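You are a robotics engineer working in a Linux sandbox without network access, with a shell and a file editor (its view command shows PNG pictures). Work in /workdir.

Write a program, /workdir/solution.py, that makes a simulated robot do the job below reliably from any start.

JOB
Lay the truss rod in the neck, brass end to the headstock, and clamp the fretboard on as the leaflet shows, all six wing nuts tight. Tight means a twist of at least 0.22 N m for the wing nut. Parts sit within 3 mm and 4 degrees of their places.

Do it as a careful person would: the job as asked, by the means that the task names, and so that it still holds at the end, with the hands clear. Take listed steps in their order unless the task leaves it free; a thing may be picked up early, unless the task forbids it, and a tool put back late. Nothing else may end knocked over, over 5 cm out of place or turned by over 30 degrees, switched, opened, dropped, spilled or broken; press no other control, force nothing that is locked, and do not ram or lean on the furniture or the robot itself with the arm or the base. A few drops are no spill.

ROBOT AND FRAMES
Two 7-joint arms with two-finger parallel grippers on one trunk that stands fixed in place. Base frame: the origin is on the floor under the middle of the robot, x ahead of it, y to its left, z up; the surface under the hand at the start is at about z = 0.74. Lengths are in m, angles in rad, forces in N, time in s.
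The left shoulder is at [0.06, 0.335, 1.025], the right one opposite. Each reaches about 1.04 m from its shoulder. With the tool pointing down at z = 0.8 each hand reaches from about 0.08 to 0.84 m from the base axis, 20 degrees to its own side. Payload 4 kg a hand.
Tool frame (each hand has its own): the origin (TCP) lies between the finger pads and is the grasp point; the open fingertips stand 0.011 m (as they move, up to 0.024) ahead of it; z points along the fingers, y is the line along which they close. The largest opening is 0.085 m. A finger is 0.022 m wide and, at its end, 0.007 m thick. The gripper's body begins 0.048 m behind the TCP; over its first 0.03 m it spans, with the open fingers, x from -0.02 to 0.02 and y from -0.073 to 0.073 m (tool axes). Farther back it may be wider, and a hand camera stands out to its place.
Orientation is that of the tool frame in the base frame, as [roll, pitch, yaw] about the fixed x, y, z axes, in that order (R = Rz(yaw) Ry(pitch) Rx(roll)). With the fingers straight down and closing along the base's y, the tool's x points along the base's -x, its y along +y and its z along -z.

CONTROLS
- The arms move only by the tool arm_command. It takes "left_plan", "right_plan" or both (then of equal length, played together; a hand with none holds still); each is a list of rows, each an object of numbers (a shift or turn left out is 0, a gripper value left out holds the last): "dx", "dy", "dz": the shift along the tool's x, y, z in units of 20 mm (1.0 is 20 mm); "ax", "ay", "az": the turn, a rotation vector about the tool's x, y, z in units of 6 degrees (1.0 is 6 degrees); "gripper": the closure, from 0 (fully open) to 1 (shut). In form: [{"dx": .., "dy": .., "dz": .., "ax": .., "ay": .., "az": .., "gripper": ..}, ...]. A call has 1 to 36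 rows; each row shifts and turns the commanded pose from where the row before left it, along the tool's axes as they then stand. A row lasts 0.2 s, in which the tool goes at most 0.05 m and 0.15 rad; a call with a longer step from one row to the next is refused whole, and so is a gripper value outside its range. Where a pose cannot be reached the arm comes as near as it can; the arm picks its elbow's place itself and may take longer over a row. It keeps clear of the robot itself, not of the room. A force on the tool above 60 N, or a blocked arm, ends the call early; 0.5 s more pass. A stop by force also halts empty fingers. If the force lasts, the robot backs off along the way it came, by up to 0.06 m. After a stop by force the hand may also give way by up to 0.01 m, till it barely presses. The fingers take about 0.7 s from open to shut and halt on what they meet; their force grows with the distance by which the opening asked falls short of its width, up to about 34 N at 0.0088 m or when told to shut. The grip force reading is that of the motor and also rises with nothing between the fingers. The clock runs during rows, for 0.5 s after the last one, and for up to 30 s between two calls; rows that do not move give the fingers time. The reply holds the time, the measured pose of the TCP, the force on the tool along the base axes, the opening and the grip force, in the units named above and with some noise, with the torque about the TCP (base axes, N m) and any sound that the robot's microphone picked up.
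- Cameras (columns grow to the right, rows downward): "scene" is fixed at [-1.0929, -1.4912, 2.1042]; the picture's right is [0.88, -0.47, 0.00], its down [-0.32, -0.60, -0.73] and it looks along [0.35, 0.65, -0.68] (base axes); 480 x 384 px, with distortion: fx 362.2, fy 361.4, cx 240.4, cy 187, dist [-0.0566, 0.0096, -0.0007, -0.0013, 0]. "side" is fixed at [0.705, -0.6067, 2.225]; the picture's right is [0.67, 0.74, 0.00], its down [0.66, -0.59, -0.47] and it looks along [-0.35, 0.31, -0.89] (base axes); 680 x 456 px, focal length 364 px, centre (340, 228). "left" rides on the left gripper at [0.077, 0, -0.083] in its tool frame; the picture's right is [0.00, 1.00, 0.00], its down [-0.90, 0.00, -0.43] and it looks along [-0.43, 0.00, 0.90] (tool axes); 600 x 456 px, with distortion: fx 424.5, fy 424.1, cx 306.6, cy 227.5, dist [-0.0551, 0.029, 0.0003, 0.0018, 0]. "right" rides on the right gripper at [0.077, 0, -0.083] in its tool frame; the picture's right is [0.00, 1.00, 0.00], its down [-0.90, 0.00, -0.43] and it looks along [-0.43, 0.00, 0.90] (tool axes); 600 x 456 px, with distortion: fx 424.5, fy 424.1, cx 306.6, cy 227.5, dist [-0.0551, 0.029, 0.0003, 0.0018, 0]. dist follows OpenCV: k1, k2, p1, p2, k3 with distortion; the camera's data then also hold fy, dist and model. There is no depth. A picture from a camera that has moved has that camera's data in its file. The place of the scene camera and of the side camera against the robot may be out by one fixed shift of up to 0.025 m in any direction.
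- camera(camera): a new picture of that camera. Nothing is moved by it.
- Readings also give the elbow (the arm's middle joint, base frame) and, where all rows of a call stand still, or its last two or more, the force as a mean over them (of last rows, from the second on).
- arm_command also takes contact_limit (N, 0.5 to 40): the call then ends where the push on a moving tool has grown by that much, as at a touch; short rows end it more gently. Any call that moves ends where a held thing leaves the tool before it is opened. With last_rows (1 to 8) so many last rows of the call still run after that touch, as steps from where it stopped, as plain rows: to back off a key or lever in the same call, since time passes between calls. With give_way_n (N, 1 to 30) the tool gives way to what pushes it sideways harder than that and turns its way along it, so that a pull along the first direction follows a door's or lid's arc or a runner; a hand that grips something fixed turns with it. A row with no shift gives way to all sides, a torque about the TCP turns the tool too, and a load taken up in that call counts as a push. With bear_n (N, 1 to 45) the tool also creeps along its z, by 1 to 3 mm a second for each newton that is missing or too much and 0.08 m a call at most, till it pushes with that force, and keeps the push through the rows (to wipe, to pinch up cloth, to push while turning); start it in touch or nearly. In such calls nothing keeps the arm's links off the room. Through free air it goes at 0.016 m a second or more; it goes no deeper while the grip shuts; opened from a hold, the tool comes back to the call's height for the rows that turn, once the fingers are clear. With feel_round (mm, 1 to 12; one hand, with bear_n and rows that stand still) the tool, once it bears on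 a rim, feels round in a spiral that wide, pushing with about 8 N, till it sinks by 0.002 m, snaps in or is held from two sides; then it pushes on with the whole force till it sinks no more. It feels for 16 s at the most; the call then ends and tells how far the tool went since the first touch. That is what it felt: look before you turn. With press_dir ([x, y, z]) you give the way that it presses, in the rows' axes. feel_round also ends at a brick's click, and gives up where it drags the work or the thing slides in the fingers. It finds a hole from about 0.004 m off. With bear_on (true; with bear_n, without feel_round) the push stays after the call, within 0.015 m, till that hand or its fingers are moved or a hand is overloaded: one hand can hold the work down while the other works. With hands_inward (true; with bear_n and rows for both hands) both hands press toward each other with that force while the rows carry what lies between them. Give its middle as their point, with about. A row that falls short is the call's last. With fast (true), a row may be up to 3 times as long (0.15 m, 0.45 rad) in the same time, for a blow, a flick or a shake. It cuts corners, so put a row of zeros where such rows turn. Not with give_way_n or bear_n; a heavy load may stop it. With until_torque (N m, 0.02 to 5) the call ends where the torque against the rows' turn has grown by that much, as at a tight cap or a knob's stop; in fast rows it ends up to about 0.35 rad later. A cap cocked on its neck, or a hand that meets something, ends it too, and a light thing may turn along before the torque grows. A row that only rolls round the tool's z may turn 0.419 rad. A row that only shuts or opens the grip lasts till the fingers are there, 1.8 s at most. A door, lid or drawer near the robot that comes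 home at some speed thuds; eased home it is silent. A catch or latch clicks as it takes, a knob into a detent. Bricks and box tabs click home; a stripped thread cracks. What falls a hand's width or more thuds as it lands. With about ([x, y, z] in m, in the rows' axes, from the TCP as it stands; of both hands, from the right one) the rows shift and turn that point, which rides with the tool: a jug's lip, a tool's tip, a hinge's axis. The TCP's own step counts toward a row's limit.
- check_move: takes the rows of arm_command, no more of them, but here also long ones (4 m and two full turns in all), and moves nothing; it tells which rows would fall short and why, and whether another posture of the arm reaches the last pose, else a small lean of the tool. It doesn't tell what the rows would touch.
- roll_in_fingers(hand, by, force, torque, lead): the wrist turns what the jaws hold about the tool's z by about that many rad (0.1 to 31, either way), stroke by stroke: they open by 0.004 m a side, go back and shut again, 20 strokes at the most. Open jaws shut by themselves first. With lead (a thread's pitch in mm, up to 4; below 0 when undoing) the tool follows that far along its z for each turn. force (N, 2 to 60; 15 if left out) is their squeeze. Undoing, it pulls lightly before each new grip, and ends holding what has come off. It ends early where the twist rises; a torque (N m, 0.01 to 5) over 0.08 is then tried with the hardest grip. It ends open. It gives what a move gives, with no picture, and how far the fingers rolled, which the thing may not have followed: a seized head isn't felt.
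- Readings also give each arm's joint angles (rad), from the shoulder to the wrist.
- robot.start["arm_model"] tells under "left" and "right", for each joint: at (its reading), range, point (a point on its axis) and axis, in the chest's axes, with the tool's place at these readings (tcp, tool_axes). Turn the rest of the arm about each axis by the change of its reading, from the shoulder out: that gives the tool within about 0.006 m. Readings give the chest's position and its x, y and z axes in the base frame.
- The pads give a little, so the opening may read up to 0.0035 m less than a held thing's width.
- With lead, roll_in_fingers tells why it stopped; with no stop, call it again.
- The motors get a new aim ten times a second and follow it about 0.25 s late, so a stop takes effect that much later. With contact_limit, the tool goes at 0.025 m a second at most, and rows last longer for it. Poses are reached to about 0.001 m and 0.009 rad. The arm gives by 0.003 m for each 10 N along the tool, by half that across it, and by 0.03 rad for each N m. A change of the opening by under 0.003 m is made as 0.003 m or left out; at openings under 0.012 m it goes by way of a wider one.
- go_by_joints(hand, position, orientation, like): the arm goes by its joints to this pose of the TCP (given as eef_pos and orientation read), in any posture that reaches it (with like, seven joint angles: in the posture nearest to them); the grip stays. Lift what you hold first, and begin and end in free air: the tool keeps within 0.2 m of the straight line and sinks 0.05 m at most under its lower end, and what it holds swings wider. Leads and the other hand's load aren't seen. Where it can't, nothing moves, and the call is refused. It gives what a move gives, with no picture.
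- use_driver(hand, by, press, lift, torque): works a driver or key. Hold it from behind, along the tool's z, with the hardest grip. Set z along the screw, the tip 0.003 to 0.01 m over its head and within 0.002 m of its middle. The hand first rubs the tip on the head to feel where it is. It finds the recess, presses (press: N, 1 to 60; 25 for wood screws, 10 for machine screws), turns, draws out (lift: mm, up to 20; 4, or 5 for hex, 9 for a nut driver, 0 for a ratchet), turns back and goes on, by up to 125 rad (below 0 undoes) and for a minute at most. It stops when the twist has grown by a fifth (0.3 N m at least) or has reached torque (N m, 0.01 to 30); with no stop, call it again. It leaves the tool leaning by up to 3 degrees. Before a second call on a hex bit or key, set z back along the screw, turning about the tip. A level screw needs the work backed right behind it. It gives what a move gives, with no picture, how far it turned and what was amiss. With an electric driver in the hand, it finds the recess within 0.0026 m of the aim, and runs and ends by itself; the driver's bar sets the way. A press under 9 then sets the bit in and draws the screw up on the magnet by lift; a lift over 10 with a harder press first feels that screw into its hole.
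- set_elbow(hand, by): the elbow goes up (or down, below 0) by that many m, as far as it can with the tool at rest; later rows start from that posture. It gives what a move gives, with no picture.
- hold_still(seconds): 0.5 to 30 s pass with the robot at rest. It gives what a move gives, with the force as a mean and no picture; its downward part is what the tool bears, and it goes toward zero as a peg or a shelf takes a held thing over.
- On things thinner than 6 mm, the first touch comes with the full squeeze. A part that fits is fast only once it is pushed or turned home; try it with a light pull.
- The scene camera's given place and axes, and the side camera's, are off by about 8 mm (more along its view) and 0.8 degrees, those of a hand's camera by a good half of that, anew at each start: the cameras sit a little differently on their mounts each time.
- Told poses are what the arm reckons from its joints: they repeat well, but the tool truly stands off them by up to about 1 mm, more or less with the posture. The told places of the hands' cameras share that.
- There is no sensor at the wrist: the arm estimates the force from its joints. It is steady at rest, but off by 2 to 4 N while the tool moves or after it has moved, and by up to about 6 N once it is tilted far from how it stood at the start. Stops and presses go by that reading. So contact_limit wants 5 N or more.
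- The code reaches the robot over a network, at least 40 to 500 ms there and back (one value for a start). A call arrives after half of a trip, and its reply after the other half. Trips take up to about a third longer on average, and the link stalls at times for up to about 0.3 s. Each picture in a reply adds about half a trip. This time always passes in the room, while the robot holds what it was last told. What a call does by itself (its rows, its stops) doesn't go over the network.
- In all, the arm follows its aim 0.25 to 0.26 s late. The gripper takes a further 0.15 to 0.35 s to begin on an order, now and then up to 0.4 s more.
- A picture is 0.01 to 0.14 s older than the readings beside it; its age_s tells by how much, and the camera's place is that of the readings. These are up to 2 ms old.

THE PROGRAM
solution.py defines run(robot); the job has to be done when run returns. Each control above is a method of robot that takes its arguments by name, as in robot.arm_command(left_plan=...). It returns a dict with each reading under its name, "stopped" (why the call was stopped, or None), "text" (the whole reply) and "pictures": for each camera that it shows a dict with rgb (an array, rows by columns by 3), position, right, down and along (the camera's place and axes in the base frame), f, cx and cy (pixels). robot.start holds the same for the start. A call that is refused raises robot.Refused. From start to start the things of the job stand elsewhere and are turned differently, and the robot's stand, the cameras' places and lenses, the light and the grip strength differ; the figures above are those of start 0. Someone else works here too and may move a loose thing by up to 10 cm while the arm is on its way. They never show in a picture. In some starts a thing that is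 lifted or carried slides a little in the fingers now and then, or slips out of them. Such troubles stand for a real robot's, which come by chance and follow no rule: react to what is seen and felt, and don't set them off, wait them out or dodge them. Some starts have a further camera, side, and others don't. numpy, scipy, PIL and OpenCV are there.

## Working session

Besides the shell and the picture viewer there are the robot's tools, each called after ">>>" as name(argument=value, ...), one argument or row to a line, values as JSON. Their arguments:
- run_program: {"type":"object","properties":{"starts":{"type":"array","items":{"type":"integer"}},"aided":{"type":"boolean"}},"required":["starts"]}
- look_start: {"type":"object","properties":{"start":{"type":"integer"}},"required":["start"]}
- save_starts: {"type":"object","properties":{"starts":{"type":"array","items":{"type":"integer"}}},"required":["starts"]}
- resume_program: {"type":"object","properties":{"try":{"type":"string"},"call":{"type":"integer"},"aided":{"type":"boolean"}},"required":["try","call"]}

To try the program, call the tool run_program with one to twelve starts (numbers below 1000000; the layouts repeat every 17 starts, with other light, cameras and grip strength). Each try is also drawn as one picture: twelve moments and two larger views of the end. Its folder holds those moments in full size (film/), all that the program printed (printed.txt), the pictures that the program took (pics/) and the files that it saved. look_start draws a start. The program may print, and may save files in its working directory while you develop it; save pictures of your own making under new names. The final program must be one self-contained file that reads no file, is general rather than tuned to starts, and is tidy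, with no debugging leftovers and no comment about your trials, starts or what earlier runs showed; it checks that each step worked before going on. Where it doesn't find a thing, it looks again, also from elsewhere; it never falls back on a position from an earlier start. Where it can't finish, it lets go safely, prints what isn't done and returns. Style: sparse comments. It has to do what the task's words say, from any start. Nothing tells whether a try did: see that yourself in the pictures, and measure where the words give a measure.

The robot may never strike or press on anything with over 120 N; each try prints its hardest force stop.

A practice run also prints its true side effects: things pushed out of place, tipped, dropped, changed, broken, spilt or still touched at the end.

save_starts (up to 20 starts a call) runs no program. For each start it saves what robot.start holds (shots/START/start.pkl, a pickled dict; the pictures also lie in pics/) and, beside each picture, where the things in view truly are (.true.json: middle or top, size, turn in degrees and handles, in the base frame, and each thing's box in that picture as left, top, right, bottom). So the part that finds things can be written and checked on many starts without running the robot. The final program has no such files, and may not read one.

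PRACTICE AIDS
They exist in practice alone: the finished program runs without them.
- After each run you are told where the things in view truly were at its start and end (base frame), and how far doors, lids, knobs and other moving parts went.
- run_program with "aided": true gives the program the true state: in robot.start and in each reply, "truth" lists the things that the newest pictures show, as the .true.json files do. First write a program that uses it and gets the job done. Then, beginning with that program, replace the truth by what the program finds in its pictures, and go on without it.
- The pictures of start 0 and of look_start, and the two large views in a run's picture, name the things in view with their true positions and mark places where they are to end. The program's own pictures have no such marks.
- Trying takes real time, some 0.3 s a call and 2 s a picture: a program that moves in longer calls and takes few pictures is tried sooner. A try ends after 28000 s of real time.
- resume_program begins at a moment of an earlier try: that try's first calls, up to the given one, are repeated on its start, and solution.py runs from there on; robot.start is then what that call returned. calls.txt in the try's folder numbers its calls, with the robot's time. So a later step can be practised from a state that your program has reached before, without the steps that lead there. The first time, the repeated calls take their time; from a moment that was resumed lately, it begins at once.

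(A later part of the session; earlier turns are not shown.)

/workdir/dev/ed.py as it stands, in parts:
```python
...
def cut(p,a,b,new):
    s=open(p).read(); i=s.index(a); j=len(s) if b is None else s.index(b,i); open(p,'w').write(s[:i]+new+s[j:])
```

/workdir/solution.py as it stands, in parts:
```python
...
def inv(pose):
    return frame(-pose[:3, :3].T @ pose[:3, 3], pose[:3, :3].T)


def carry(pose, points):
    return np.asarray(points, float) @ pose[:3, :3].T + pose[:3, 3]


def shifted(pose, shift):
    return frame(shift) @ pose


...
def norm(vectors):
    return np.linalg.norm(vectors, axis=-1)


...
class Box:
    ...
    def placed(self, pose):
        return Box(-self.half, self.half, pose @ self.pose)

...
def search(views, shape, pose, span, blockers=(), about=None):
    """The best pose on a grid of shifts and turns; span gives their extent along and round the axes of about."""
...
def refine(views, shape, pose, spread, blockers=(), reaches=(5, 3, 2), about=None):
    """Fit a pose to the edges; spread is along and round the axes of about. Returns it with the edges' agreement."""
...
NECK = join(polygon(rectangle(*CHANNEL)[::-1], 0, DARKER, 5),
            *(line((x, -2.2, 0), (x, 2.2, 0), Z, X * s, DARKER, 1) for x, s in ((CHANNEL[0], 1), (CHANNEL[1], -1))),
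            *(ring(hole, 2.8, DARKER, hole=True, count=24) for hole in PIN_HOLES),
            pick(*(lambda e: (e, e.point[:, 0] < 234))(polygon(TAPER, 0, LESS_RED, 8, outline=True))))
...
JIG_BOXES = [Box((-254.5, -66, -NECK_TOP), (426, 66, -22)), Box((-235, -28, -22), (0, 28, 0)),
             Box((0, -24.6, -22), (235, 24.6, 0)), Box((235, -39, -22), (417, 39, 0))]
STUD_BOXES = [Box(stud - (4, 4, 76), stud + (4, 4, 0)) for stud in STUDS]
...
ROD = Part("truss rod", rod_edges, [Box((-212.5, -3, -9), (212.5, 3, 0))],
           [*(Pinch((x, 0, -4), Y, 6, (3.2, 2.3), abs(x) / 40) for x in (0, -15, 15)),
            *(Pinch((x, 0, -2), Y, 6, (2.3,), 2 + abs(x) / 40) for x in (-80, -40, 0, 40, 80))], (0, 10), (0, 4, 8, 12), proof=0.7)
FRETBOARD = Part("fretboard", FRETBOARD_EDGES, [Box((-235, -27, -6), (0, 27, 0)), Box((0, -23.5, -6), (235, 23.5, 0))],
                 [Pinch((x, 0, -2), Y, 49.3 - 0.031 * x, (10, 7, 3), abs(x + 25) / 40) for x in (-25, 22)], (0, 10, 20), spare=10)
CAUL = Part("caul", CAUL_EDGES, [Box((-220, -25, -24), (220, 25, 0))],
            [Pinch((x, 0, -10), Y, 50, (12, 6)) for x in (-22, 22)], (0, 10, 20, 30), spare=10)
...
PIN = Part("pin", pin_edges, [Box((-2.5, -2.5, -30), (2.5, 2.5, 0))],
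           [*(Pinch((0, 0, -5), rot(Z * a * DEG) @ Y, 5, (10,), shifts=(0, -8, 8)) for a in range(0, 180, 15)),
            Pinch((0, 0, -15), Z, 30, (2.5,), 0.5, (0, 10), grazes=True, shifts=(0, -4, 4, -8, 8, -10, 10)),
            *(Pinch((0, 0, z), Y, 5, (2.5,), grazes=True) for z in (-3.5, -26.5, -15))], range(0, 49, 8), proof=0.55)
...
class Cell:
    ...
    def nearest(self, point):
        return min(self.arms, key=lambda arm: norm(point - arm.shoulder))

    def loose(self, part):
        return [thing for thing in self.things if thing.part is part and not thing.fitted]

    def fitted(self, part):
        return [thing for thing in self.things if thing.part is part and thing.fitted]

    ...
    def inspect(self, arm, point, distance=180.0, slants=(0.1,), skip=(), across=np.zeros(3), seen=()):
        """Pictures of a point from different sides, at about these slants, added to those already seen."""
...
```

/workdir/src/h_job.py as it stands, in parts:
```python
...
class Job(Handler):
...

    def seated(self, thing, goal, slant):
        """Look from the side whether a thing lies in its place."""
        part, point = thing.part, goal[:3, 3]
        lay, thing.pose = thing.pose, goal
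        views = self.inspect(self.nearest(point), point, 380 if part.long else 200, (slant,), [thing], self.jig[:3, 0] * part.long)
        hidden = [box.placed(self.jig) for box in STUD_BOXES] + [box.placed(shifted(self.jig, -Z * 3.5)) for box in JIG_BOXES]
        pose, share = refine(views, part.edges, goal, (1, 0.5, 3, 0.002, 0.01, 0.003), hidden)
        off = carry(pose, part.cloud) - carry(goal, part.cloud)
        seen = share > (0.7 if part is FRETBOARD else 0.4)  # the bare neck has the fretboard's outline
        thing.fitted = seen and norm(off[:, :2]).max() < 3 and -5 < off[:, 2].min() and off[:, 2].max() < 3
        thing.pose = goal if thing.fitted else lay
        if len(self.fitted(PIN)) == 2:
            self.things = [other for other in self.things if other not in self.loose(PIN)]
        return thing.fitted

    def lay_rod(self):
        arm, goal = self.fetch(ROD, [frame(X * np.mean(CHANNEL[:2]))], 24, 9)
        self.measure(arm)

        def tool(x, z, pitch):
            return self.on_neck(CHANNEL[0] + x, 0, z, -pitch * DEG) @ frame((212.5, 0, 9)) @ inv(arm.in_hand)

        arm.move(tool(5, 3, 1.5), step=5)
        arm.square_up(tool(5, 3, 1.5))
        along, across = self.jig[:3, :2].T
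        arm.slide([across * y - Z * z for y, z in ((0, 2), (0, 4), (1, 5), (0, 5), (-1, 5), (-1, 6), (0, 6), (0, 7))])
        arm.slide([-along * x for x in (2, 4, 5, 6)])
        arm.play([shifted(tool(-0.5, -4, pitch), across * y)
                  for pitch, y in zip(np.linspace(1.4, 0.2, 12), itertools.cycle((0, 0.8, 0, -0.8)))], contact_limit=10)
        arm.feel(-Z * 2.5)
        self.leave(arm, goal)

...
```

```bash
cd /workdir && python3 - <<'E'
import sys; sys.path.insert(0,'dev')
from ed import *
cut('src/h_job.py','    def seated(self','    def lay_rod','''    def seated(self, thing, goal, slant):
        """Look from the side whether a thing lies in its place."""
        part, point, expected = thing.part, goal[:3, 3], goal
        lay, thing.pose = thing.pose, goal
        distance, across = (380, self.jig[:3, 0]) if part.long else (200, 0 * X)
        views = self.inspect(self.nearest(point), point, distance, (slant,), [thing], across)
        studs = [box.placed(self.jig) for box in STUD_BOXES]
        if part.long:
            # From this far the whole picture may be off by a few mm.
            marks, place = (NECK, self.jig) if part is ROD else (part.edges, goal)
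            found = search(views, marks, place, (6, 2, 0, 0, 0, 0), studs, self.jig)
            expected = refine(views, marks, found, (2, 1, 0, 0, 0, 0.002), studs, (3, 2))[0] @ inv(place) @ goal
        hidden = studs + [box.placed(shifted(self.jig, -Z * 3.5)) for box in JIG_BOXES]
        pose, share = refine(views, part.edges, expected, (1, 0.5, 3, 0.002, 0.01, 0.003), hidden)
        off = carry(pose, part.cloud) - carry(expected, part.cloud)
        seen = share > (0.7 if part in (FRETBOARD, CAUL) else 0.4)  # what lies under these has much the same outline
        thing.fitted = seen and norm(off[:, :2]).max() < 3 and -5 < off[:, 2].min() and off[:, 2].max() < 3
        thing.pose = goal if thing.fitted else lay
        if len(self.fitted(PIN)) == 2:
            self.things = [other for other in self.things if other not in self.loose(PIN)]
        return thing.fitted

''')
E
python3 dev/build.py rec.py go.py && cp -r src data/src_062 && python3 -c "import ast;ast.parse(open('solution.py').read())"
```

```text
(no output)
```

>>> run_program(
  starts=[15,56,57,58,59,60,61,62,63,64,65,66],
)

```text
start 15: the program ran to its end; ended at 2661 s after 1112 calls; force stops 0; side effects: none; picture: runs/062_start15/film.png
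truly, at the start (base frame, m): blue truss rod middle [0.762, 0.235, 0.745], turned -90.0 degrees; slotted rosewood fretboard middle [0.699, 0.291, 0.76], turned -86.0 degrees; long maple caul middle [0.682, -0.285, 0.752], turned -93.0 degrees; brass locating pin middle [0.6, -0.342, 0.766], turned -90.0 degrees; brass locating pin middle [0.6, -0.398, 0.766], turned -90.0 degrees; red clamp bar middle [0.75, -0.128, 0.746], turned 1.0 degrees; red clamp bar middle [0.799, -0.325, 0.746], turned -65.0 degrees; red clamp bar middle [0.916, -0.379, 0.746], turned -176.0 degrees; wing nut middle [0.438, -0.323, 0.748], turned -172.0 degrees; wing nut middle [0.781, -0.241, 0.748], turned 167.0 degrees; wing nut middle [0.397, -0.433, 0.748], turned -169.0 degrees; wing nut middle [0.584, -0.296, 0.757], turned -87.0 degrees; wing nut middle [0.531, -0.292, 0.757], turned -97.0 degrees; neck clamping jig middle [0.557, 0.09, 0.79], turned -90.0 degrees; fretboard rest middle [0.699, 0.291, 0.748], turned -86.0 degrees; wing nut board middle [0.552, -0.37, 0.75], turned -90.0 degrees
truly, at the end (base frame, m): blue truss rod middle [0.558, 0.015, 0.783], turned -90.0 degrees; slotted rosewood fretboard middle [0.558, 0.005, 0.791], turned -90.0 degrees; long maple caul middle [0.558, 0.006, 0.806], turned -90.0 degrees; brass locating pin middle [0.57, 0.201, 0.792], turned -48.0 degrees; red clamp bar middle [0.558, -0.144, 0.824], turned -90.0 degrees; red clamp bar middle [0.557, 0.006, 0.824], turned -91.0 degrees; red clamp bar middle [0.558, 0.155, 0.824], turned -90.0 degrees; wing nut middle [0.51, 0.155, 0.84], turned 54.0 degrees; wing nut middle [0.604, -0.145, 0.84], turned -97.0 degrees; wing nut middle [0.604, 0.155, 0.84], turned 46.0 degrees; wing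 nut middle [0.51, 0.005, 0.84], turned -137.0 degrees; short tone bar middle [0.432, -0.708, 0.747], turned 2.0 degrees; short brace middle [0.567, -0.664, 0.745], turned 0.0 degrees; long tone bar middle [0.442, -0.752, 0.747], turned -1.0 degrees; short brace middle [0.587, -0.708, 0.745], turned 3.0 degrees; hardware board middle [0.562, 0.735, 0.75], turned -90.0 degrees
Setback: the truss rod is not where it was. [61]
Setback: the truss rod is not where it was. [95]
Setback: the truss rod is not where it was. [117]
Setback: the truss rod is not where it was. [151]
Setback: the wing nut has moved. [559]
END t=2661 calls 1112 done [1112]

start 56: the program ran to its end; ended at 1936 s after 929 calls; force stops 0; side effects: none; picture: runs/062_start56/film.png
truly, at the start (base frame, m): blue truss rod middle [0.772, 0.327, 0.745], turned -90.0 degrees; slotted rosewood fretboard middle [0.685, 0.388, 0.76], turned -90.0 degrees; long maple caul middle [0.684, -0.15, 0.752], turned -90.0 degrees; brass locating pin middle [0.591, -0.225, 0.766], turned -89.0 degrees; brass locating pin middle [0.592, -0.281, 0.766], turned -89.0 degrees; red clamp bar middle [0.741, 0.006, 0.746], turned -3.0 degrees; red clamp bar middle [0.813, -0.14, 0.746], turned 91.0 degrees; red clamp bar middle [0.888, -0.305, 0.746], turned 143.0 degrees; wing nut middle [0.396, -0.246, 0.748], turned -1.0 degrees; wing nut middle [0.387, -0.072, 0.748], turned 78.0 degrees; wing nut middle [0.337, -0.133, 0.748], turned -15.0 degrees; wing nut middle [0.764, -0.22, 0.748], turned -138.0 degrees; wing nut middle [0.569, -0.417, 0.748], turned -123.0 degrees; wing nut middle [0.75, -0.298, 0.748], turned -122.0 degrees; wing nut board middle [0.544, -0.254, 0.75], turned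 -89.0 degrees; neck clamping jig middle [0.557, 0.19, 0.79], turned -90.0 degrees
truly, at the end (base frame, m): blue truss rod middle [0.557, 0.114, 0.783], turned -90.0 degrees; slotted rosewood fretboard middle [0.557, 0.105, 0.791], turned -90.0 degrees; long maple caul middle [0.557, 0.106, 0.806], turned -90.0 degrees; brass locating pin middle [0.569, 0.3, 0.792], turned -48.0 degrees; red clamp bar middle [0.557, -0.045, 0.824], turned -90.0 degrees; red clamp bar middle [0.558, 0.104, 0.824], turned 90.0 degrees; red clamp bar middle [0.557, 0.255, 0.824], turned 90.0 degrees; wing nut middle [0.604, 0.105, 0.84], turned 20.0 degrees; wing nut middle [0.51, 0.105, 0.84], turned -106.0 degrees; wing nut middle [0.604, -0.045, 0.84], turned 93.0 degrees; wing nut middle [0.604, 0.255, 0.84], turned -140.0 degrees; wing nut middle [0.51, 0.255, 0.84], turned 81.0 degrees; short tone bar middle [0.432, -0.608, 0.747], turned 2.0 degrees; long tone bar middle [0.442, -0.652, 0.747], turned -1.0 degrees; short brace middle [0.567, -0.564, 0.745], turned 0.0 degrees; red-marked cross brace middle [0.497, -0.698, 0.747], turned 0.0 degrees
Setback: the wing nut slipped out of the fingers. [328]
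END t=1936 calls 929 done [929]

start 57: the program ran to its end; ended at 1903 s after 886 calls; force stops 0; side effects: none; picture: runs/062_start57/film.png
truly, at the start (base frame, m): blue truss rod middle [0.76, 0.308, 0.745], turned -93.0 degrees; slotted rosewood fretboard middle [0.683, 0.377, 0.76], turned -87.0 degrees; long maple caul middle [0.67, -0.136, 0.752], turned -90.0 degrees; brass locating pin middle [0.596, -0.236, 0.766], turned -88.0 degrees; brass locating pin middle [0.599, -0.292, 0.766], turned -88.0 degrees; red clamp bar middle [0.754, 0.013, 0.746], turned 8.0 degrees; red clamp bar middle [0.738, -0.172, 0.746], turned -6.0 degrees; red clamp bar middle [0.839, -0.245, 0.746], turned -168.0 degrees; wing nut middle [0.388, -0.08, 0.748], turned -91.0 degrees; wing nut middle [0.776, -0.285, 0.748], turned 43.0 degrees; wing nut middle [0.568, -0.398, 0.748], turned 3.0 degrees; wing nut middle [0.498, -0.395, 0.748], turned 9.0 degrees; wing nut middle [0.355, -0.154, 0.748], turned 99.0 degrees; wing nut middle [0.345, -0.22, 0.748], turned 32.0 degrees; neck clamping jig middle [0.557, 0.19, 0.79], turned -90.0 degrees; wing nut board middle [0.549, -0.266, 0.75], turned -88.0 degrees
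truly, at the end (base frame, m): blue truss rod middle [0.556, 0.116, 0.783], turned -90.0 degrees; slotted rosewood fretboard middle [0.556, 0.106, 0.791], turned -90.0 degrees; long maple caul middle [0.556, 0.105, 0.806], turned -90.0 degrees; brass locating pin middle [0.568, 0.301, 0.792], turned -53.0 degrees; red clamp bar middle [0.555, -0.044, 0.824], turned 90.0 degrees; red clamp bar middle [0.556, 0.106, 0.824], turned -90.0 degrees; red clamp bar middle [0.556, 0.256, 0.824], turned -90.0 degrees; wing nut middle [0.603, 0.105, 0.84], turned 46.0 degrees; wing nut middle [0.604, 0.255, 0.84], turned 39.0 degrees; wing nut middle [0.51, 0.255, 0.84], turned -89.0 degrees; short tone bar middle [0.432, -0.608, 0.747], turned 2.0 degrees; long tone bar middle [0.442, -0.652, 0.747], turned -1.0 degrees; red-marked cross brace middle [0.497, -0.698, 0.747], turned 0.0 degrees; black speed knob middle [0.429, 0.811, 0.747], turned -90.0 degrees; black speed knob middle [0.367, 0.823, 0.747], turned -90.0 degrees; hardware board middle [0.562, 0.835, 0.75], turned -90.0 degrees
END t=1903 calls 886 done [886]

start 58: the program ran to its end; ended at 2496 s after 1105 calls; force stops 0; side effects: none; picture: runs/062_start58/film.png
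truly, at the start (base frame, m): blue truss rod middle [0.74, 0.205, 0.745], turned -91.0 degrees; slotted rosewood fretboard middle [0.681, 0.29, 0.76], turned -90.0 degrees; long maple caul middle [0.686, -0.235, 0.752], turned -88.0 degrees; brass locating pin middle [0.6, -0.342, 0.766], turned -90.0 degrees; brass locating pin middle [0.6, -0.398, 0.766], turned -90.0 degrees; red clamp bar middle [0.754, -0.118, 0.746], turned -3.0 degrees; red clamp bar middle [0.839, -0.243, 0.746], turned -89.0 degrees; red clamp bar middle [0.503, -0.522, 0.746], turned -88.0 degrees; wing nut middle [0.309, -0.333, 0.748], turned 27.0 degrees; wing nut middle [0.399, -0.083, 0.748], turned 151.0 degrees; wing nut middle [0.674, -0.524, 0.748], turned -59.0 degrees; wing nut middle [0.783, -0.369, 0.748], turned 70.0 degrees; wing nut middle [0.791, -0.303, 0.748], turned 160.0 degrees; wing nut middle [0.91, -0.29, 0.748], turned -156.0 degrees; neck clamping jig middle [0.557, 0.09, 0.79], turned -90.0 degrees; wing nut board middle [0.552, -0.37, 0.75], turned -90.0 degrees
truly, at the end (base frame, m): blue truss rod middle [0.557, 0.014, 0.783], turned -90.0 degrees; slotted rosewood fretboard middle [0.556, 0.005, 0.791], turned -90.0 degrees; long maple caul middle [0.557, 0.006, 0.806], turned -90.0 degrees; brass locating pin middle [0.569, 0.2, 0.792], turned -36.0 degrees; red clamp bar middle [0.557, -0.145, 0.824], turned -90.0 degrees; red clamp bar middle [0.558, 0.005, 0.824], turned -90.0 degrees; red clamp bar middle [0.557, 0.156, 0.824], turned -90.0 degrees; wing nut middle [0.51, 0.005, 0.84], turned -115.0 degrees; wing nut middle [0.51, -0.145, 0.84], turned -69.0 degrees; wing nut middle [0.604, 0.155, 0.84], turned -149.0 degrees; wing nut middle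 [0.604, 0.005, 0.84], turned 17.0 degrees; wing nut middle [0.604, -0.145, 0.84], turned -110.0 degrees; wing nut middle [0.51, 0.155, 0.84], turned -94.0 degrees; short tone bar middle [0.432, -0.708, 0.747], turned 2.0 degrees; short brace middle [0.567, -0.664, 0.745], turned 0.0 degrees; long tone bar middle [0.442, -0.752, 0.747], turned -1.0 degrees
Setback: the wing nut has moved. [495]
Setback: the wing nut slipped out of the fingers. [586]
Setback: the wing nut slipped out of the fingers. [621]
Setback: the wing nut is not where it was. [746]
END t=2496 calls 1105 done [1105]

start 59: the program ran to its end; ended at 1980 s after 959 calls; force stops 0; side effects: none; picture: runs/062_start59/film.png
truly, at the start (base frame, m): blue truss rod middle [0.749, 0.447, 0.745], turned -92.0 degrees; slotted rosewood fretboard middle [0.678, 0.454, 0.76], turned -89.0 degrees; long maple caul middle [0.676, -0.084, 0.752], turned -87.0 degrees; brass locating pin middle [0.592, -0.127, 0.766], turned -88.0 degrees; brass locating pin middle [0.594, -0.182, 0.766], turned -88.0 degrees; red clamp bar middle [0.752, 0.149, 0.746], turned 8.0 degrees; red clamp bar middle [0.878, -0.162, 0.746], turned 103.0 degrees; red clamp bar middle [0.9, -0.238, 0.746], turned 103.0 degrees; wing nut middle [0.809, -0.071, 0.748], turned 148.0 degrees; wing nut middle [0.358, 0.126, 0.748], turned -31.0 degrees; wing nut middle [0.47, -0.25, 0.748], turned 13.0 degrees; wing nut middle [0.6, -0.3, 0.748], turned -133.0 degrees; wing nut middle [0.75, -0.221, 0.748], turned 65.0 degrees; neck clamping jig middle [0.557, 0.29, 0.79], turned -90.0 degrees; wing nut board middle [0.545, -0.156, 0.75], turned -88.0 degrees; fretboard rest middle [0.678, 0.454, 0.748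], turned -89.0 degrees
truly, at the end (base frame, m): blue truss rod middle [0.557, 0.214, 0.783], turned -90.0 degrees; slotted rosewood fretboard middle [0.557, 0.205, 0.791], turned -90.0 degrees; long maple caul middle [0.556, 0.206, 0.806], turned -90.0 degrees; brass locating pin middle [0.569, 0.4, 0.792], turned -46.0 degrees; red clamp bar middle [0.556, 0.055, 0.824], turned 89.0 degrees; red clamp bar middle [0.556, 0.206, 0.824], turned 90.0 degrees; red clamp bar middle [0.557, 0.354, 0.824], turned -90.0 degrees; wing nut middle [0.604, 0.055, 0.84], turned 17.0 degrees; wing nut middle [0.51, 0.055, 0.84], turned 64.0 degrees; wing nut middle [0.51, 0.355, 0.84], turned -110.0 degrees; wing nut middle [0.604, 0.355, 0.84], turned -130.0 degrees; wing nut middle [0.604, 0.205, 0.84], turned -146.0 degrees; long tone bar middle [0.442, -0.552, 0.747], turned -1.0 degrees; short tone bar middle [0.432, -0.508, 0.747], turned 2.0 degrees; red-marked cross brace middle [0.497, -0.598, 0.747], turned 0.0 degrees; short brace middle [0.587, -0.508, 0.745], turned 3.0 degrees
END t=1980 calls 959 done [959]

start 60: the program ran to its end; ended at 2230 s after 967 calls; force stops 0; side effects: none; picture: runs/062_start60/film.png
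truly, at the start (base frame, m): blue truss rod middle [0.752, 0.134, 0.745], turned -88.0 degrees; slotted rosewood fretboard middle [0.683, 0.141, 0.76], turned -92.0 degrees; long maple caul middle [0.685, -0.334, 0.752], turned -90.0 degrees; brass locating pin middle [0.6, -0.442, 0.766], turned -90.0 degrees; brass locating pin middle [0.6, -0.498, 0.766], turned -90.0 degrees; red clamp bar middle [0.751, -0.197, 0.746], turned 1.0 degrees; red clamp bar middle [0.769, -0.392, 0.746], turned 9.0 degrees; red clamp bar middle [0.918, -0.472, 0.746], turned 164.0 degrees; wing nut middle [0.722, -0.615, 0.748], turned 27.0 degrees; wing nut middle [0.487, -0.375, 0.75], turned -177.0 degrees; wing nut middle [0.571, -0.481, 0.757], turned -62.0 degrees; wing nut middle [0.557, -0.596, 0.748], turned 17.0 degrees; wing nut middle [0.851, -0.572, 0.748], turned 87.0 degrees; wing nut middle [0.445, -0.602, 0.748], turned 69.0 degrees; neck clamping jig middle [0.557, -0.01, 0.79], turned -90.0 degrees; wing nut board middle [0.552, -0.47, 0.75], turned -90.0 degrees
truly, at the end (base frame, m): blue truss rod middle [0.556, -0.086, 0.783], turned -90.0 degrees; slotted rosewood fretboard middle [0.557, -0.095, 0.791], turned -90.0 degrees; long maple caul middle [0.557, -0.094, 0.806], turned -90.0 degrees; brass locating pin middle [0.569, 0.1, 0.792], turned -31.0 degrees; red clamp bar middle [0.557, -0.244, 0.824], turned -91.0 degrees; red clamp bar middle [0.557, -0.094, 0.824], turned 90.0 degrees; red clamp bar middle [0.556, 0.055, 0.824], turned 90.0 degrees; wing nut middle [0.51, 0.055, 0.84], turned 61.0 degrees; wing nut middle [0.604, -0.245, 0.84], turned 55.0 degrees; wing nut middle [0.51, -0.095, 0.84], turned 117.0 degrees; wing nut middle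 [0.604, 0.055, 0.84], turned -157.0 degrees; wing nut middle [0.604, -0.095, 0.84], turned 71.0 degrees; wing nut board middle [0.552, -0.47, 0.75], turned -90.0 degrees; hardware board middle [0.562, 0.635, 0.75], turned -90.0 degrees; short brace middle [0.567, -0.764, 0.745], turned 0.0 degrees; short tone bar middle [0.432, -0.808, 0.747], turned 2.0 degrees
Setback: the clamp bar has moved. [215]
END t=2230 calls 967 done [967]

start 61: the program ran to its end; ended at 2091 s after 873 calls; force stops 0; side effects: none; picture: runs/062_start61/film.png
truly, at the start (base frame, m): blue truss rod middle [0.761, 0.236, 0.745], turned -89.0 degrees; slotted rosewood fretboard middle [0.69, 0.275, 0.76], turned -86.0 degrees; long maple caul middle [0.668, -0.257, 0.752], turned -91.0 degrees; brass locating pin middle [0.582, -0.336, 0.766], turned -87.0 degrees; brass locating pin middle [0.584, -0.392, 0.766], turned -87.0 degrees; red clamp bar middle [0.754, -0.082, 0.746], turned -3.0 degrees; red clamp bar middle [0.919, -0.335, 0.746], turned -35.0 degrees; red clamp bar middle [0.548, -0.504, 0.746], turned 78.0 degrees; wing nut middle [0.409, -0.048, 0.748], turned -178.0 degrees; wing nut middle [0.363, -0.305, 0.748], turned 60.0 degrees; wing nut middle [0.797, -0.289, 0.748], turned -64.0 degrees; wing nut middle [0.738, -0.237, 0.748], turned 134.0 degrees; wing nut middle [0.734, -0.329, 0.748], turned -72.0 degrees; neck clamping jig middle [0.557, 0.09, 0.79], turned -90.0 degrees; wing nut board middle [0.535, -0.367, 0.75], turned -87.0 degrees; fretboard rest middle [0.69, 0.275, 0.748], turned -86.0 degrees
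truly, at the end (base frame, m): blue truss rod middle [0.557, 0.014, 0.783], turned -90.0 degrees; slotted rosewood fretboard middle [0.556, 0.005, 0.791], turned -90.0 degrees; long maple caul middle [0.556, 0.006, 0.806], turned -90.0 degrees; brass locating pin middle [0.569, 0.2, 0.792], turned -30.0 degrees; red clamp bar middle [0.556, -0.144, 0.824], turned -90.0 degrees; red clamp bar middle [0.557, 0.004, 0.824], turned -90.0 degrees; red clamp bar middle [0.556, 0.155, 0.824], turned 91.0 degrees; wing nut middle [0.51, 0.155, 0.84], turned -95.0 degrees; wing nut middle [0.603, 0.005, 0.84], turned -163.0 degrees; wing nut middle [0.603, -0.145, 0.84], turned 45.0 degrees; wing nut middle [0.604, 0.155, 0.84], turned -149.0 degrees; short tone bar middle [0.432, -0.708, 0.747], turned 2.0 degrees; short brace middle [0.567, -0.664, 0.745], turned 0.0 degrees; long tone bar middle [0.442, -0.752, 0.747], turned -1.0 degrees; short brace middle [0.587, -0.708, 0.745], turned 3.0 degrees; hardware board middle [0.562, 0.735, 0.75], turned -90.0 degrees
END t=2090 calls 873 done [873]

start 62: the program ran to its end; ended at 2290 s after 1084 calls; force stops 0; side effects: none; picture: runs/062_start62/film.png
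truly, at the start (base frame, m): blue truss rod middle [0.758, 0.321, 0.745], turned -92.0 degrees; slotted rosewood fretboard middle [0.691, 0.347, 0.76], turned -87.0 degrees; long maple caul middle [0.68, -0.139, 0.752], turned -90.0 degrees; brass locating pin middle [0.579, -0.247, 0.766], turned -85.0 degrees; brass locating pin middle [0.584, -0.303, 0.766], turned -85.0 degrees; red clamp bar middle [0.751, 0.024, 0.746], turned -8.0 degrees; red clamp bar middle [0.747, -0.162, 0.746], turned -9.0 degrees; red clamp bar middle [0.745, -0.344, 0.746], turned -1.0 degrees; wing nut middle [0.906, -0.16, 0.748], turned -153.0 degrees; wing nut middle [0.486, -0.253, 0.757], turned -19.0 degrees; wing nut middle [0.377, -0.428, 0.748], turned 42.0 degrees; wing nut middle [0.656, -0.434, 0.748], turned 124.0 degrees; wing nut middle [0.908, -0.348, 0.748], turned -79.0 degrees; wing nut middle [0.592, -0.202, 0.757], turned 160.0 degrees; neck clamping jig middle [0.557, 0.19, 0.79], turned -90.0 degrees; wing nut board middle [0.534, -0.28, 0.75], turned -85.0 degrees
truly, at the end (base frame, m): blue truss rod middle [0.557, 0.114, 0.783], turned -90.0 degrees; slotted rosewood fretboard middle [0.557, 0.105, 0.791], turned -90.0 degrees; long maple caul middle [0.557, 0.105, 0.806], turned -90.0 degrees; brass locating pin middle [0.569, 0.3, 0.792], turned -37.0 degrees; red clamp bar middle [0.556, -0.044, 0.824], turned -91.0 degrees; red clamp bar middle [0.557, 0.105, 0.824], turned -90.0 degrees; red clamp bar middle [0.557, 0.255, 0.824], turned -91.0 degrees; wing nut middle [0.51, 0.105, 0.84], turned -110.0 degrees; wing nut middle [0.603, -0.045, 0.84], turned 118.0 degrees; wing nut middle [0.604, 0.255, 0.84], turned -122.0 degrees; wing nut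 middle [0.604, 0.105, 0.84], turned 30.0 degrees; wing nut middle [0.51, 0.255, 0.84], turned 85.0 degrees; wing nut middle [0.509, -0.045, 0.84], turned 128.0 degrees; short tone bar middle [0.432, -0.608, 0.747], turned 2.0 degrees; long tone bar middle [0.442, -0.652, 0.747], turned -1.0 degrees; short brace middle [0.567, -0.564, 0.745], turned 0.0 degrees
Setback: the wing nut slipped out of the fingers. [560]
Setback: the wing nut slipped out of the fingers. [740]
Setback: no loose wing nut is to be seen. [821]
END t=2290 calls 1084 done [1084]

start 63: the program ran to its end; ended at 2403 s after 1115 calls; force stops 0; side effects: none; picture: runs/062_start63/film.png
truly, at the start (base frame, m): blue truss rod middle [0.765, 0.197, 0.745], turned -90.0 degrees; slotted rosewood fretboard middle [0.702, 0.203, 0.76], turned -87.0 degrees; long maple caul middle [0.68, -0.351, 0.752], turned -89.0 degrees; brass locating pin middle [0.594, -0.373, 0.766], turned -88.0 degrees; brass locating pin middle [0.596, -0.429, 0.766], turned -88.0 degrees; red clamp bar middle [0.741, -0.134, 0.746], turned 179.0 degrees; red clamp bar middle [0.896, -0.381, 0.746], turned -50.0 degrees; red clamp bar middle [0.749, -0.464, 0.746], turned 4.0 degrees; wing nut middle [0.422, -0.346, 0.748], turned 79.0 degrees; wing nut middle [0.902, -0.468, 0.748], turned 89.0 degrees; wing nut middle [0.554, -0.567, 0.748], turned -87.0 degrees; wing nut middle [0.344, -0.082, 0.748], turned -97.0 degrees; wing nut middle [0.757, -0.354, 0.748], turned 0.0 degrees; wing nut board middle [0.547, -0.402, 0.75], turned -88.0 degrees; neck clamping jig middle [0.557, 0.04, 0.79], turned -90.0 degrees; short brace middle [0.567, -0.714, 0.745], turned 0.0 degrees
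truly, at the end (base frame, m): blue truss rod middle [0.557, -0.036, 0.783], turned -90.0 degrees; slotted rosewood fretboard middle [0.556, -0.045, 0.791], turned -90.0 degrees; long maple caul middle [0.556, -0.044, 0.806], turned 90.0 degrees; brass locating pin middle [0.569, 0.15, 0.792], turned -30.0 degrees; red clamp bar middle [0.557, -0.195, 0.824], turned 90.0 degrees; red clamp bar middle [0.558, -0.045, 0.824], turned -90.0 degrees; red clamp bar middle [0.557, 0.105, 0.824], turned 91.0 degrees; wing nut middle [0.51, -0.195, 0.84], turned 106.0 degrees; wing nut middle [0.604, 0.105, 0.84], turned 17.0 degrees; wing nut middle [0.51, 0.105, 0.84], turned 54.0 degrees; wing nut middle [0.51, -0.045, 0.84], turned 111.0 degrees; wing nut middle [0.604, -0.195, 0.84], turned -112.0 degrees; black speed knob middle [0.429, 0.661, 0.747], turned -90.0 degrees; black speed knob middle [0.367, 0.673, 0.747], turned -90.0 degrees; hardware board middle [0.562, 0.685, 0.75], turned -90.0 degrees; short tone bar middle [0.432, -0.758, 0.747], turned 2.0 degrees
Setback: the pin slipped out of the fingers. [101]
Setback: the clamp bar is not where it was. [280]
Setback: the wing nut slipped out of the fingers. [356]
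>  SOUND ['heard: thud'] [797]
Setback: the wing nut slipped out of the fingers. [797]
Setback: the wing nut slipped out of the fingers. [827]
END t=2403 calls 1115 done [1115]

start 64: the program ran to its end; ended at 2200 s after 954 calls; force stops 0; side effects: none; picture: runs/062_start64/film.png
truly, at the start (base frame, m): blue truss rod middle [0.774, 0.214, 0.745], turned -91.0 degrees; slotted rosewood fretboard middle [0.687, 0.204, 0.76], turned -89.0 degrees; long maple caul middle [0.69, -0.348, 0.752], turned -92.0 degrees; brass locating pin middle [0.6, -0.392, 0.766], turned -90.0 degrees; brass locating pin middle [0.6, -0.448, 0.766], turned -90.0 degrees; red clamp bar middle [0.758, -0.104, 0.746], turned 6.0 degrees; red clamp bar middle [0.842, -0.372, 0.746], turned 112.0 degrees; red clamp bar middle [0.866, -0.452, 0.746], turned 98.0 degrees; wing nut middle [0.386, -0.14, 0.748], turned -92.0 degrees; wing nut middle [0.528, -0.597, 0.748], turned 76.0 degrees; wing nut middle [0.426, -0.353, 0.748], turned -110.0 degrees; wing nut middle [0.616, -0.537, 0.748], turned 95.0 degrees; wing nut board middle [0.552, -0.42, 0.75], turned -90.0 degrees; neck clamping jig middle [0.557, 0.04, 0.79], turned -90.0 degrees
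truly, at the end (base frame, m): blue truss rod middle [0.556, -0.035, 0.783], turned -90.0 degrees; slotted rosewood fretboard middle [0.557, -0.045, 0.791], turned -90.0 degrees; long maple caul middle [0.556, -0.044, 0.806], turned -90.0 degrees; brass locating pin middle [0.569, 0.15, 0.792], turned -31.0 degrees; red clamp bar middle [0.557, -0.194, 0.824], turned -90.0 degrees; red clamp bar middle [0.557, -0.045, 0.824], turned 90.0 degrees; red clamp bar middle [0.557, 0.106, 0.824], turned 90.0 degrees; wing nut middle [0.603, 0.105, 0.84], turned 25.0 degrees; wing nut middle [0.509, 0.106, 0.84], turned 74.0 degrees; hardware board middle [0.562, 0.685, 0.75], turned -90.0 degrees; wing nut board middle [0.552, -0.42, 0.75], turned -90.0 degrees; short tone bar middle [0.432, -0.758, 0.747], turned 2.0 degrees; long tone bar middle [0.442, -0.802, 0.747], turned -1.0 degrees; red-marked cross brace middle [0.497, -0.848, 0.747], turned 0.0 degrees; short brace middle [0.607, -0.802, 0.745], turned -2.0 degrees
Setback: the jaws closed to 0 mm on the wing nut. [312]
END t=2200 calls 954 done [954]

start 65: the program ran to its end; ended at 2144 s after 962 calls; force stops 0; side effects: none; picture: runs/062_start65/film.png
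truly, at the start (base frame, m): blue truss rod middle [0.759, 0.336, 0.745], turned -88.0 degrees; slotted rosewood fretboard middle [0.684, 0.377, 0.76], turned -94.0 degrees; long maple caul middle [0.689, -0.146, 0.752], turned -93.0 degrees; brass locating pin middle [0.584, -0.244, 0.766], turned -85.0 degrees; brass locating pin middle [0.589, -0.3, 0.766], turned -85.0 degrees; red clamp bar middle [0.757, 0.01, 0.746], turned 0.0 degrees; red clamp bar middle [0.757, -0.145, 0.746], turned 0.0 degrees; red clamp bar middle [0.836, -0.226, 0.746], turned -34.0 degrees; wing nut middle [0.489, -0.405, 0.748], turned 160.0 degrees; wing nut middle [0.587, -0.18, 0.75], turned 15.0 degrees; wing nut middle [0.57, -0.372, 0.748], turned 35.0 degrees; wing nut middle [0.757, -0.352, 0.748], turned -93.0 degrees; wing nut middle [0.351, -0.322, 0.748], turned 16.0 degrees; wing nut middle [0.431, -0.15, 0.748], turned 13.0 degrees; wing nut board middle [0.539, -0.276, 0.75], turned -85.0 degrees; neck clamping jig middle [0.557, 0.19, 0.79], turned -90.0 degrees
truly, at the end (base frame, m): blue truss rod middle [0.557, 0.114, 0.783], turned -90.0 degrees; slotted rosewood fretboard middle [0.557, 0.105, 0.791], turned -90.0 degrees; long maple caul middle [0.558, 0.106, 0.806], turned -90.0 degrees; brass locating pin middle [0.569, 0.301, 0.792], turned -53.0 degrees; red clamp bar middle [0.557, -0.045, 0.824], turned 89.0 degrees; red clamp bar middle [0.556, 0.106, 0.824], turned -89.0 degrees; red clamp bar middle [0.556, 0.255, 0.824], turned -91.0 degrees; wing nut middle [0.604, 0.255, 0.84], turned 45.0 degrees; wing nut middle [0.51, -0.045, 0.84], turned 130.0 degrees; wing nut middle [0.604, 0.105, 0.84], turned 30.0 degrees; wing nut middle [0.51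, 0.255, 0.84], turned -110.0 degrees; wing nut middle [0.51, 0.105, 0.84], turned 74.0 degrees; wing nut middle [0.604, -0.045, 0.84], turned 78.0 degrees; short tone bar middle [0.432, -0.608, 0.747], turned 2.0 degrees; long tone bar middle [0.442, -0.652, 0.747], turned -1.0 degrees; short brace middle [0.567, -0.564, 0.745], turned 0.0 degrees
Setback: the right hand was stopped on its way: the arm fell short. [136]
Setback: the wing nut has moved. [331]
END t=2144 calls 962 done [962]

start 66: the program ran to its end; ended at 2242 s after 938 calls; force stops 0; side effects: none; picture: runs/062_start66/film.png
truly, at the start (base frame, m): blue truss rod middle [0.762, 0.235, 0.745], turned -90.0 degrees; slotted rosewood fretboard middle [0.699, 0.291, 0.76], turned -86.0 degrees; long maple caul middle [0.682, -0.285, 0.752], turned -93.0 degrees; brass locating pin middle [0.6, -0.342, 0.766], turned -90.0 degrees; brass locating pin middle [0.6, -0.398, 0.766], turned -90.0 degrees; red clamp bar middle [0.75, -0.128, 0.746], turned 1.0 degrees; red clamp bar middle [0.799, -0.325, 0.746], turned -65.0 degrees; red clamp bar middle [0.916, -0.379, 0.746], turned -176.0 degrees; wing nut middle [0.438, -0.323, 0.748], turned -172.0 degrees; wing nut middle [0.781, -0.241, 0.748], turned 167.0 degrees; wing nut middle [0.397, -0.433, 0.748], turned -169.0 degrees; wing nut middle [0.584, -0.296, 0.757], turned -87.0 degrees; wing nut middle [0.531, -0.292, 0.757], turned -97.0 degrees; neck clamping jig middle [0.557, 0.09, 0.79], turned -90.0 degrees; wing nut board middle [0.552, -0.37, 0.75], turned -90.0 degrees; fretboard rest middle [0.699, 0.291, 0.748], turned -86.0 degrees
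truly, at the end (base frame, m): blue truss rod middle [0.557, 0.014, 0.783], turned -90.0 degrees; slotted rosewood fretboard middle [0.556, 0.005, 0.791], turned -90.0 degrees; long maple caul middle [0.558, 0.005, 0.806], turned -90.0 degrees; brass locating pin middle [0.569, 0.2, 0.792], turned -47.0 degrees; red clamp bar middle [0.558, -0.146, 0.824], turned -90.0 degrees; red clamp bar middle [0.557, 0.004, 0.824], turned -90.0 degrees; red clamp bar middle [0.558, 0.155, 0.824], turned -90.0 degrees; wing nut middle [0.51, 0.155, 0.84], turned 75.0 degrees; wing nut middle [0.604, 0.005, 0.84], turned -144.0 degrees; wing nut middle [0.604, 0.155, 0.84], turned 21.0 degrees; wing nut middle [0.604, -0.145, 0.84], turned 67.0 degrees; wing nut middle [0.51, -0.145, 0.84], turned 122.0 degrees; short tone bar middle [0.432, -0.708, 0.747], turned 2.0 degrees; short brace middle [0.567, -0.664, 0.745], turned 0.0 degrees; long tone bar middle [0.442, -0.752, 0.747], turned -1.0 degrees; short brace middle [0.587, -0.708, 0.745], turned 3.0 degrees
END t=2242 calls 938 done [938]
```

```bash
cd /workdir && head -40 runs/062_start15/log.txt | cut -c1-260; echo; sed -n 10,32p runs/062_start65/log.txt | cut -c1-260; echo; grep -n -B8 -A14 "no loose" runs/062_start62/log.txt | cut -c1-260; echo; grep -n -B8 -A8 "thud" runs/062_start63/log.txt | cut -c1-260
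```

```text
## step -1 set_up call 0 t=0
   [54] stock boar(557,-369,746) rod(764,237,744) fret(701,288,760) caul(682,-284,751) bar(917,-378,745) bar(800,-324,745) bar(751,-127,746) pin(601,-396,765) pin(601,-340,765) nut(586,-295,751) nut(531,-291,751) nut(781,-240,751) nut(440,-323,751) nut(399,-43
## step 0 lay_rod call 55 t=98
   [61] locate truss rod False share 0.44 at [764. 237. 744.] moved 0.0
Setback: the truss rod is not where it was.
   [87] stock boar(556,-369,746) rod(763,236,744) fret(700,287,759) caul(682,-284,751) bar(916,-378,745) bar(800,-324,746) bar(750,-128,745) pin(601,-396,765) pin(601,-340,765) nut(782,-241,751) nut(398,-432,751) nut(439,-323,751) nut(531,-287,751) nut(586,-29
   [95] locate truss rod False share 0.35 at [763. 236. 744.] moved 0.0
Setback: the truss rod is not where it was.
   [109] stock boar(557,-369,745) rod(764,236,744) fret(701,288,760) caul(682,-284,751) bar(917,-378,745) bar(800,-324,745) bar(751,-127,746) pin(601,-396,765) pin(601,-340,765) nut(586,-295,751) nut(531,-292,751) nut(781,-240,751) nut(440,-323,751) nut(399,-4
   [117] locate truss rod False share 0.34 at [764. 236. 744.] moved 0.0
Setback: the truss rod is not where it was.
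   [143] stock boar(557,-369,746) rod(763,236,744) fret(700,287,759) caul(682,-284,751) bar(916,-378,745) bar(800,-324,745) bar(751,-128,745) pin(601,-396,765) pin(601,-340,765) nut(781,-240,751) nut(398,-432,751) nut(439,-322,751) nut(531,-287,751) nut(587,-2
   [151] locate truss rod False share 0.38 at [763. 236. 744.] moved 0.0
Setback: the truss rod is not where it was.
   [165] stock boar(557,-369,746) rod(764,236,744) fret(701,287,760) caul(683,-284,751) bar(917,-378,745) bar(801,-324,745) bar(751,-128,746) pin(601,-396,765) pin(601,-340,765) nut(586,-295,751) nut(531,-291,751) nut(782,-240,751) nut(440,-323,751) nut(399,-4
   [173] locate truss rod True share 0.44 at [762. 238. 745.] moved 2.7
  [173] take truss rod [762.35 237.56 749.98] yaw 90.2 tilt 1.5 left: width 6 open 18 lean 0 twist 1.5 stretch 709 cost 1.6 -> goal tilt 0 lean 0 twist 1.0
     got width 6.0
   [188] in hand, 3 views: share 0.99 slid 2.7 [ 1.5 -0.3 -0.9 -0.   0.1 -0.3]
   [208] seated truss rod True share 0.77 off 3.6 [ 2.2  2.1  0.4  0.1  0.  -0.2]
## step 1 put call 209 t=388
  [223] take pin [ 599.7  -341.01  780.5 ] yaw 90.0 tilt 0.0 right: width 5 open 17 lean 0 twist 0.0 stretch 545 cost 0.5 -> goal tilt 0 lean 0 twist -0.0
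     got width 4.8
   [232] in hand, 1 views: share 0.60 slid 0.3 [ 0.3 -0.   0.1  0.  -0.8 -0. ]
   [235] lowered True: off [-0.5 -0.3 -0.1] F [ 0.5 -3.   3.8]
   [240] seated pin True share 1.00 off 0.1 [ 0.  -0.1  0.1 -0.  -0.   0. ]
## step 2 put call 241 t=445
  [247] take pin [ 599.41 -397.03  780.54] yaw 90.0 tilt 0.0 right: width 5 open 17 lean 8 twist 0.1 stretch 503 cost 1.1 -> goal tilt 0 lean 8 twist -0.0
     got width 4.8
   [256] in hand, 1 views: share 0.60 slid 0.8 [ 0.2 -0.  -0.   0.  -1.9  0. ]
   [259] lowered True: off [ 0.3 -0.5 -0.5] F [-0.7 -6.3  0.6]
   [266] seated pin True share 0.93 off 1.4 [-0.4  0.5  1.2 -0.  -0.  -0. ]
## step 3 put call 267 t=494
  [270] take fretboard [699.73 292.3  762.76] yaw 93.9 tilt 0.0 left: width 50 open 60 lean 10 twist 1.3 stretch 659 cost 1.2 -> goal tilt 0 lean 10 twist 0.9
     got width 50.0
   [286] in hand, 3 views: share 0.81 slid 2.0 [ 0.5  0.2 -1.3  0.   0.   0.3]
   [290] in hand, 1 views: share 1.00 slid 2.5 [-0.5 -0.4  0.6 -0.  -0.4 -0.2]
   [290] lowered True: off [ 0.  -0.2  8.4] F [-2.8 -1.1  3.7]
   [297] seated fretboard True share 0.95 off 3.5 [ 2.5  1.1  0.8  0.3  0.  -0. ]
## step 4 put call 298 t=560

     got width 4.8
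   [103] in hand, 1 views: share 0.60 slid 0.6 [-0.2 -0.1 -0.2  0.  -0.7  0. ]
   [106] lowered True: off [ 0.  -0.3 -0.5] F [1.4 1.3 0.2]
   [111] seated pin True share 0.98 off 0.4 [ 0.2 -0.4  0.1 -0.  -0.  -0. ]
## step 2 put call 112 t=188
  [118] take pin [ 589.28 -300.    780.65] yaw 95.5 tilt 0.0 right: width 5 open 17 lean 24 twist 0.0 stretch 402 cost 1.5 -> goal tilt 0 lean 24 twist -0.1
     got width 4.8
   [127] in hand, 1 views: share 0.40 slid 0.7 [-0.6  0.  -0.3 -0.   1.  -0. ]
   [130] in hand, 2 views: share 0.70 slid 3.8 [ 3.8  0.1  0.2 -0.2 -7.2  0.1]
   [134] felt round: moved [-0.  -0.4 -2.5]
   [134] lowered True: off [0.2 0.2 0.4] F [5.7 4.4 6.2]
   [136] right rows 5 {} -> [560.68 289.52 851.72] lean 31 miss [-1.49 -3.09 -9.   -1.08  0.85 -1.06] joints [ 0.84  1.01 -0.16  1.01  0.34  0.61 -0.33] F [ 0.6  0.5 -0.6]
Setback: the right hand was stopped on its way: the arm fell short.
   [145] seated pin True share 0.98 off 0.8 [ 0.2 -0.2 -0.7 -0.1 -0.1  0. ]
## step 3 put call 146 t=264
  [149] take fretboard [684.27 376.67 762.45] yaw 85.8 tilt 0.0 left: width 50 open 60 lean 10 twist 1.6 stretch 622 cost 1.2 -> goal tilt 0 lean 10 twist 1.0
     got width 50.0
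   [164] in hand, 3 views: share 0.78 slid 2.1 [ 1.   0.1 -0.5 -0.   0.2  0.1]
   [171] in hand, 1 views: share 1.00 slid 2.7 [-1.5 -0.1  0.3  0.  -0.5  0.1]
   [171] lowered True: off [ 1.  -0.3  7. ] F [-2.  -1.3  1.6]
   [178] seated fretboard True share 0.98 off 1.8 [ 1.  -0.9 -0.1 -0.2 -0.   0.1]
## step 4 put call 179 t=330
  [184] take caul [ 689.16 -146.77  762.51] yaw 86.5 tilt 0.0 right: width 50 open 60 lean 10 twist 1.3 stretch 636 cost 1.1 -> goal tilt 0 lean 10 twist 0.9

111-Setback: the wing nut slipped out of the fingers.
112-   [758] stock boar(537,-278,746) nut(908,-345,751)
113-  [764] take wing nut [ 918.37 -344.48  748.76] yaw -78.5 tilt 90.0 right: width 39 open 51 lean 54 twist 0.3 stretch 596 cost 2.2 -> goal tilt 0 lean 36 twist 0.6
114-     got width 38.9
115-  [784] take wing nut [395.77   1.67 739.84] yaw -177.3 tilt 0.0 left: width 17 open 29 lean 0 twist -0.8 stretch 476 cost 0.5 -> goal tilt 0 lean 0 twist -0.2
116-     got width 16.7
117-   [793] in hand, 1 views: share 0.82 slid 1.0 [ 0.9  0.1 -0.2  0.   1.7  0. ]
118-## step 13 run_down call 821 t=1781
119:Setback: no loose wing nut is to be seen.
120-   [849] stock boar(536,-279,745) nut(334,-182,751)
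121-  [855] take wing nut [ 345.98 -177.91  752.76] yaw -100.3 tilt 122.4 left: width 39 ROUGH open 51 lean 20 twist -1.1 stretch 526 cost 1.9 -> goal tilt 90 lean 12 twist -2.2
122-     got width 39.2
123-  [875] take wing nut [393.11  85.28 748.88] yaw 0.4 tilt 90.0 right: width 38 open 50 lean 54 twist 1.2 stretch 374 cost 2.7 -> goal tilt 0 lean 36 twist 0.7
124-     grazed after 2.0 F [-1.1  3.8 -0.4]
125-     got width 38.1
126-  [898] take wing nut [395.83  -0.78 740.54] yaw -152.0 tilt 0.0 left: width 17 open 29 lean 0 twist -1.3 stretch 478 cost 0.6 -> goal tilt 0 lean 0 twist -0.1
127-     got width 16.7
128-   [907] in hand, 1 views: share 0.80 slid 1.1 [ 0.5 -0.   0.7 -0.   1.3 -0. ]
129-## step 14 tighten call 935 t=2039
130-   [940] stroke: tight False turned 3.13 T 0.30 opening 16.5 height 0.0
131-   [950] stroke: tight True turned 0.23 T 0.88 opening 17.3 height 0.0
132-## step 15 tighten call 952 t=2074
133-   [969] stroke: tight True turned 2.30 T 0.83 opening 16.7 height 0.2

105-     got width 38.7
106-  [742] take wing nut [397.43  -0.6  740.12] yaw 1.0 tilt 0.0 left: width 17 open 29 lean 0 twist -0.8 stretch 479 cost 0.7 -> goal tilt 0 lean 0 twist 0.1
107-     got width 16.6
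108-   [753] in hand, 1 views: share 0.82 slid 0.8 [-0.4  0.4  0.5  0.  -0.3  0. ]
109-## step 13 run_down call 781 t=1726
110-  [789] take wing nut [ 890.81 -468.57  748.56] yaw 88.5 tilt 90.0 right: width 39 open 51 lean 30 twist 0.2 stretch 695 cost 2.3 -> goal tilt 90 lean 30 twist -2.6
111-     got width 38.7
112-   [797] stopped: stopped in row 18 (right hand): the held thing left the tool; the commanded pose is now the measured one
113:>  SOUND ['heard: thud']
114-Setback: the wing nut slipped out of the fingers.
115-   [815] stock boar(552,-403,746) nut(654,-186,751)
116-  [821] take wing nut [ 643.67 -184.07  753.04] yaw 95.8 tilt 122.9 right: width 39 ROUGH open 51 lean 10 twist -0.1 stretch 671 cost 2.0 -> goal tilt 90 lean 23 twist -2.6
117-   [827] stopped: stopped in row 5 (right hand): the held thing left the tool; the commanded pose is now the measured one
118-Setback: the wing nut slipped out of the fingers.
119-   [857] stock boar(551,-403,745) nut(661,-184,751)
120-  [863] take wing nut [ 649.91 -184.65  748.33] yaw 93.5 tilt 90.0 right: width 18 open 30 lean 45 twist 1.8 stretch 621 cost 2.1 -> goal tilt 90 lean 26 twist -1.1
121-     got width 9.9
```

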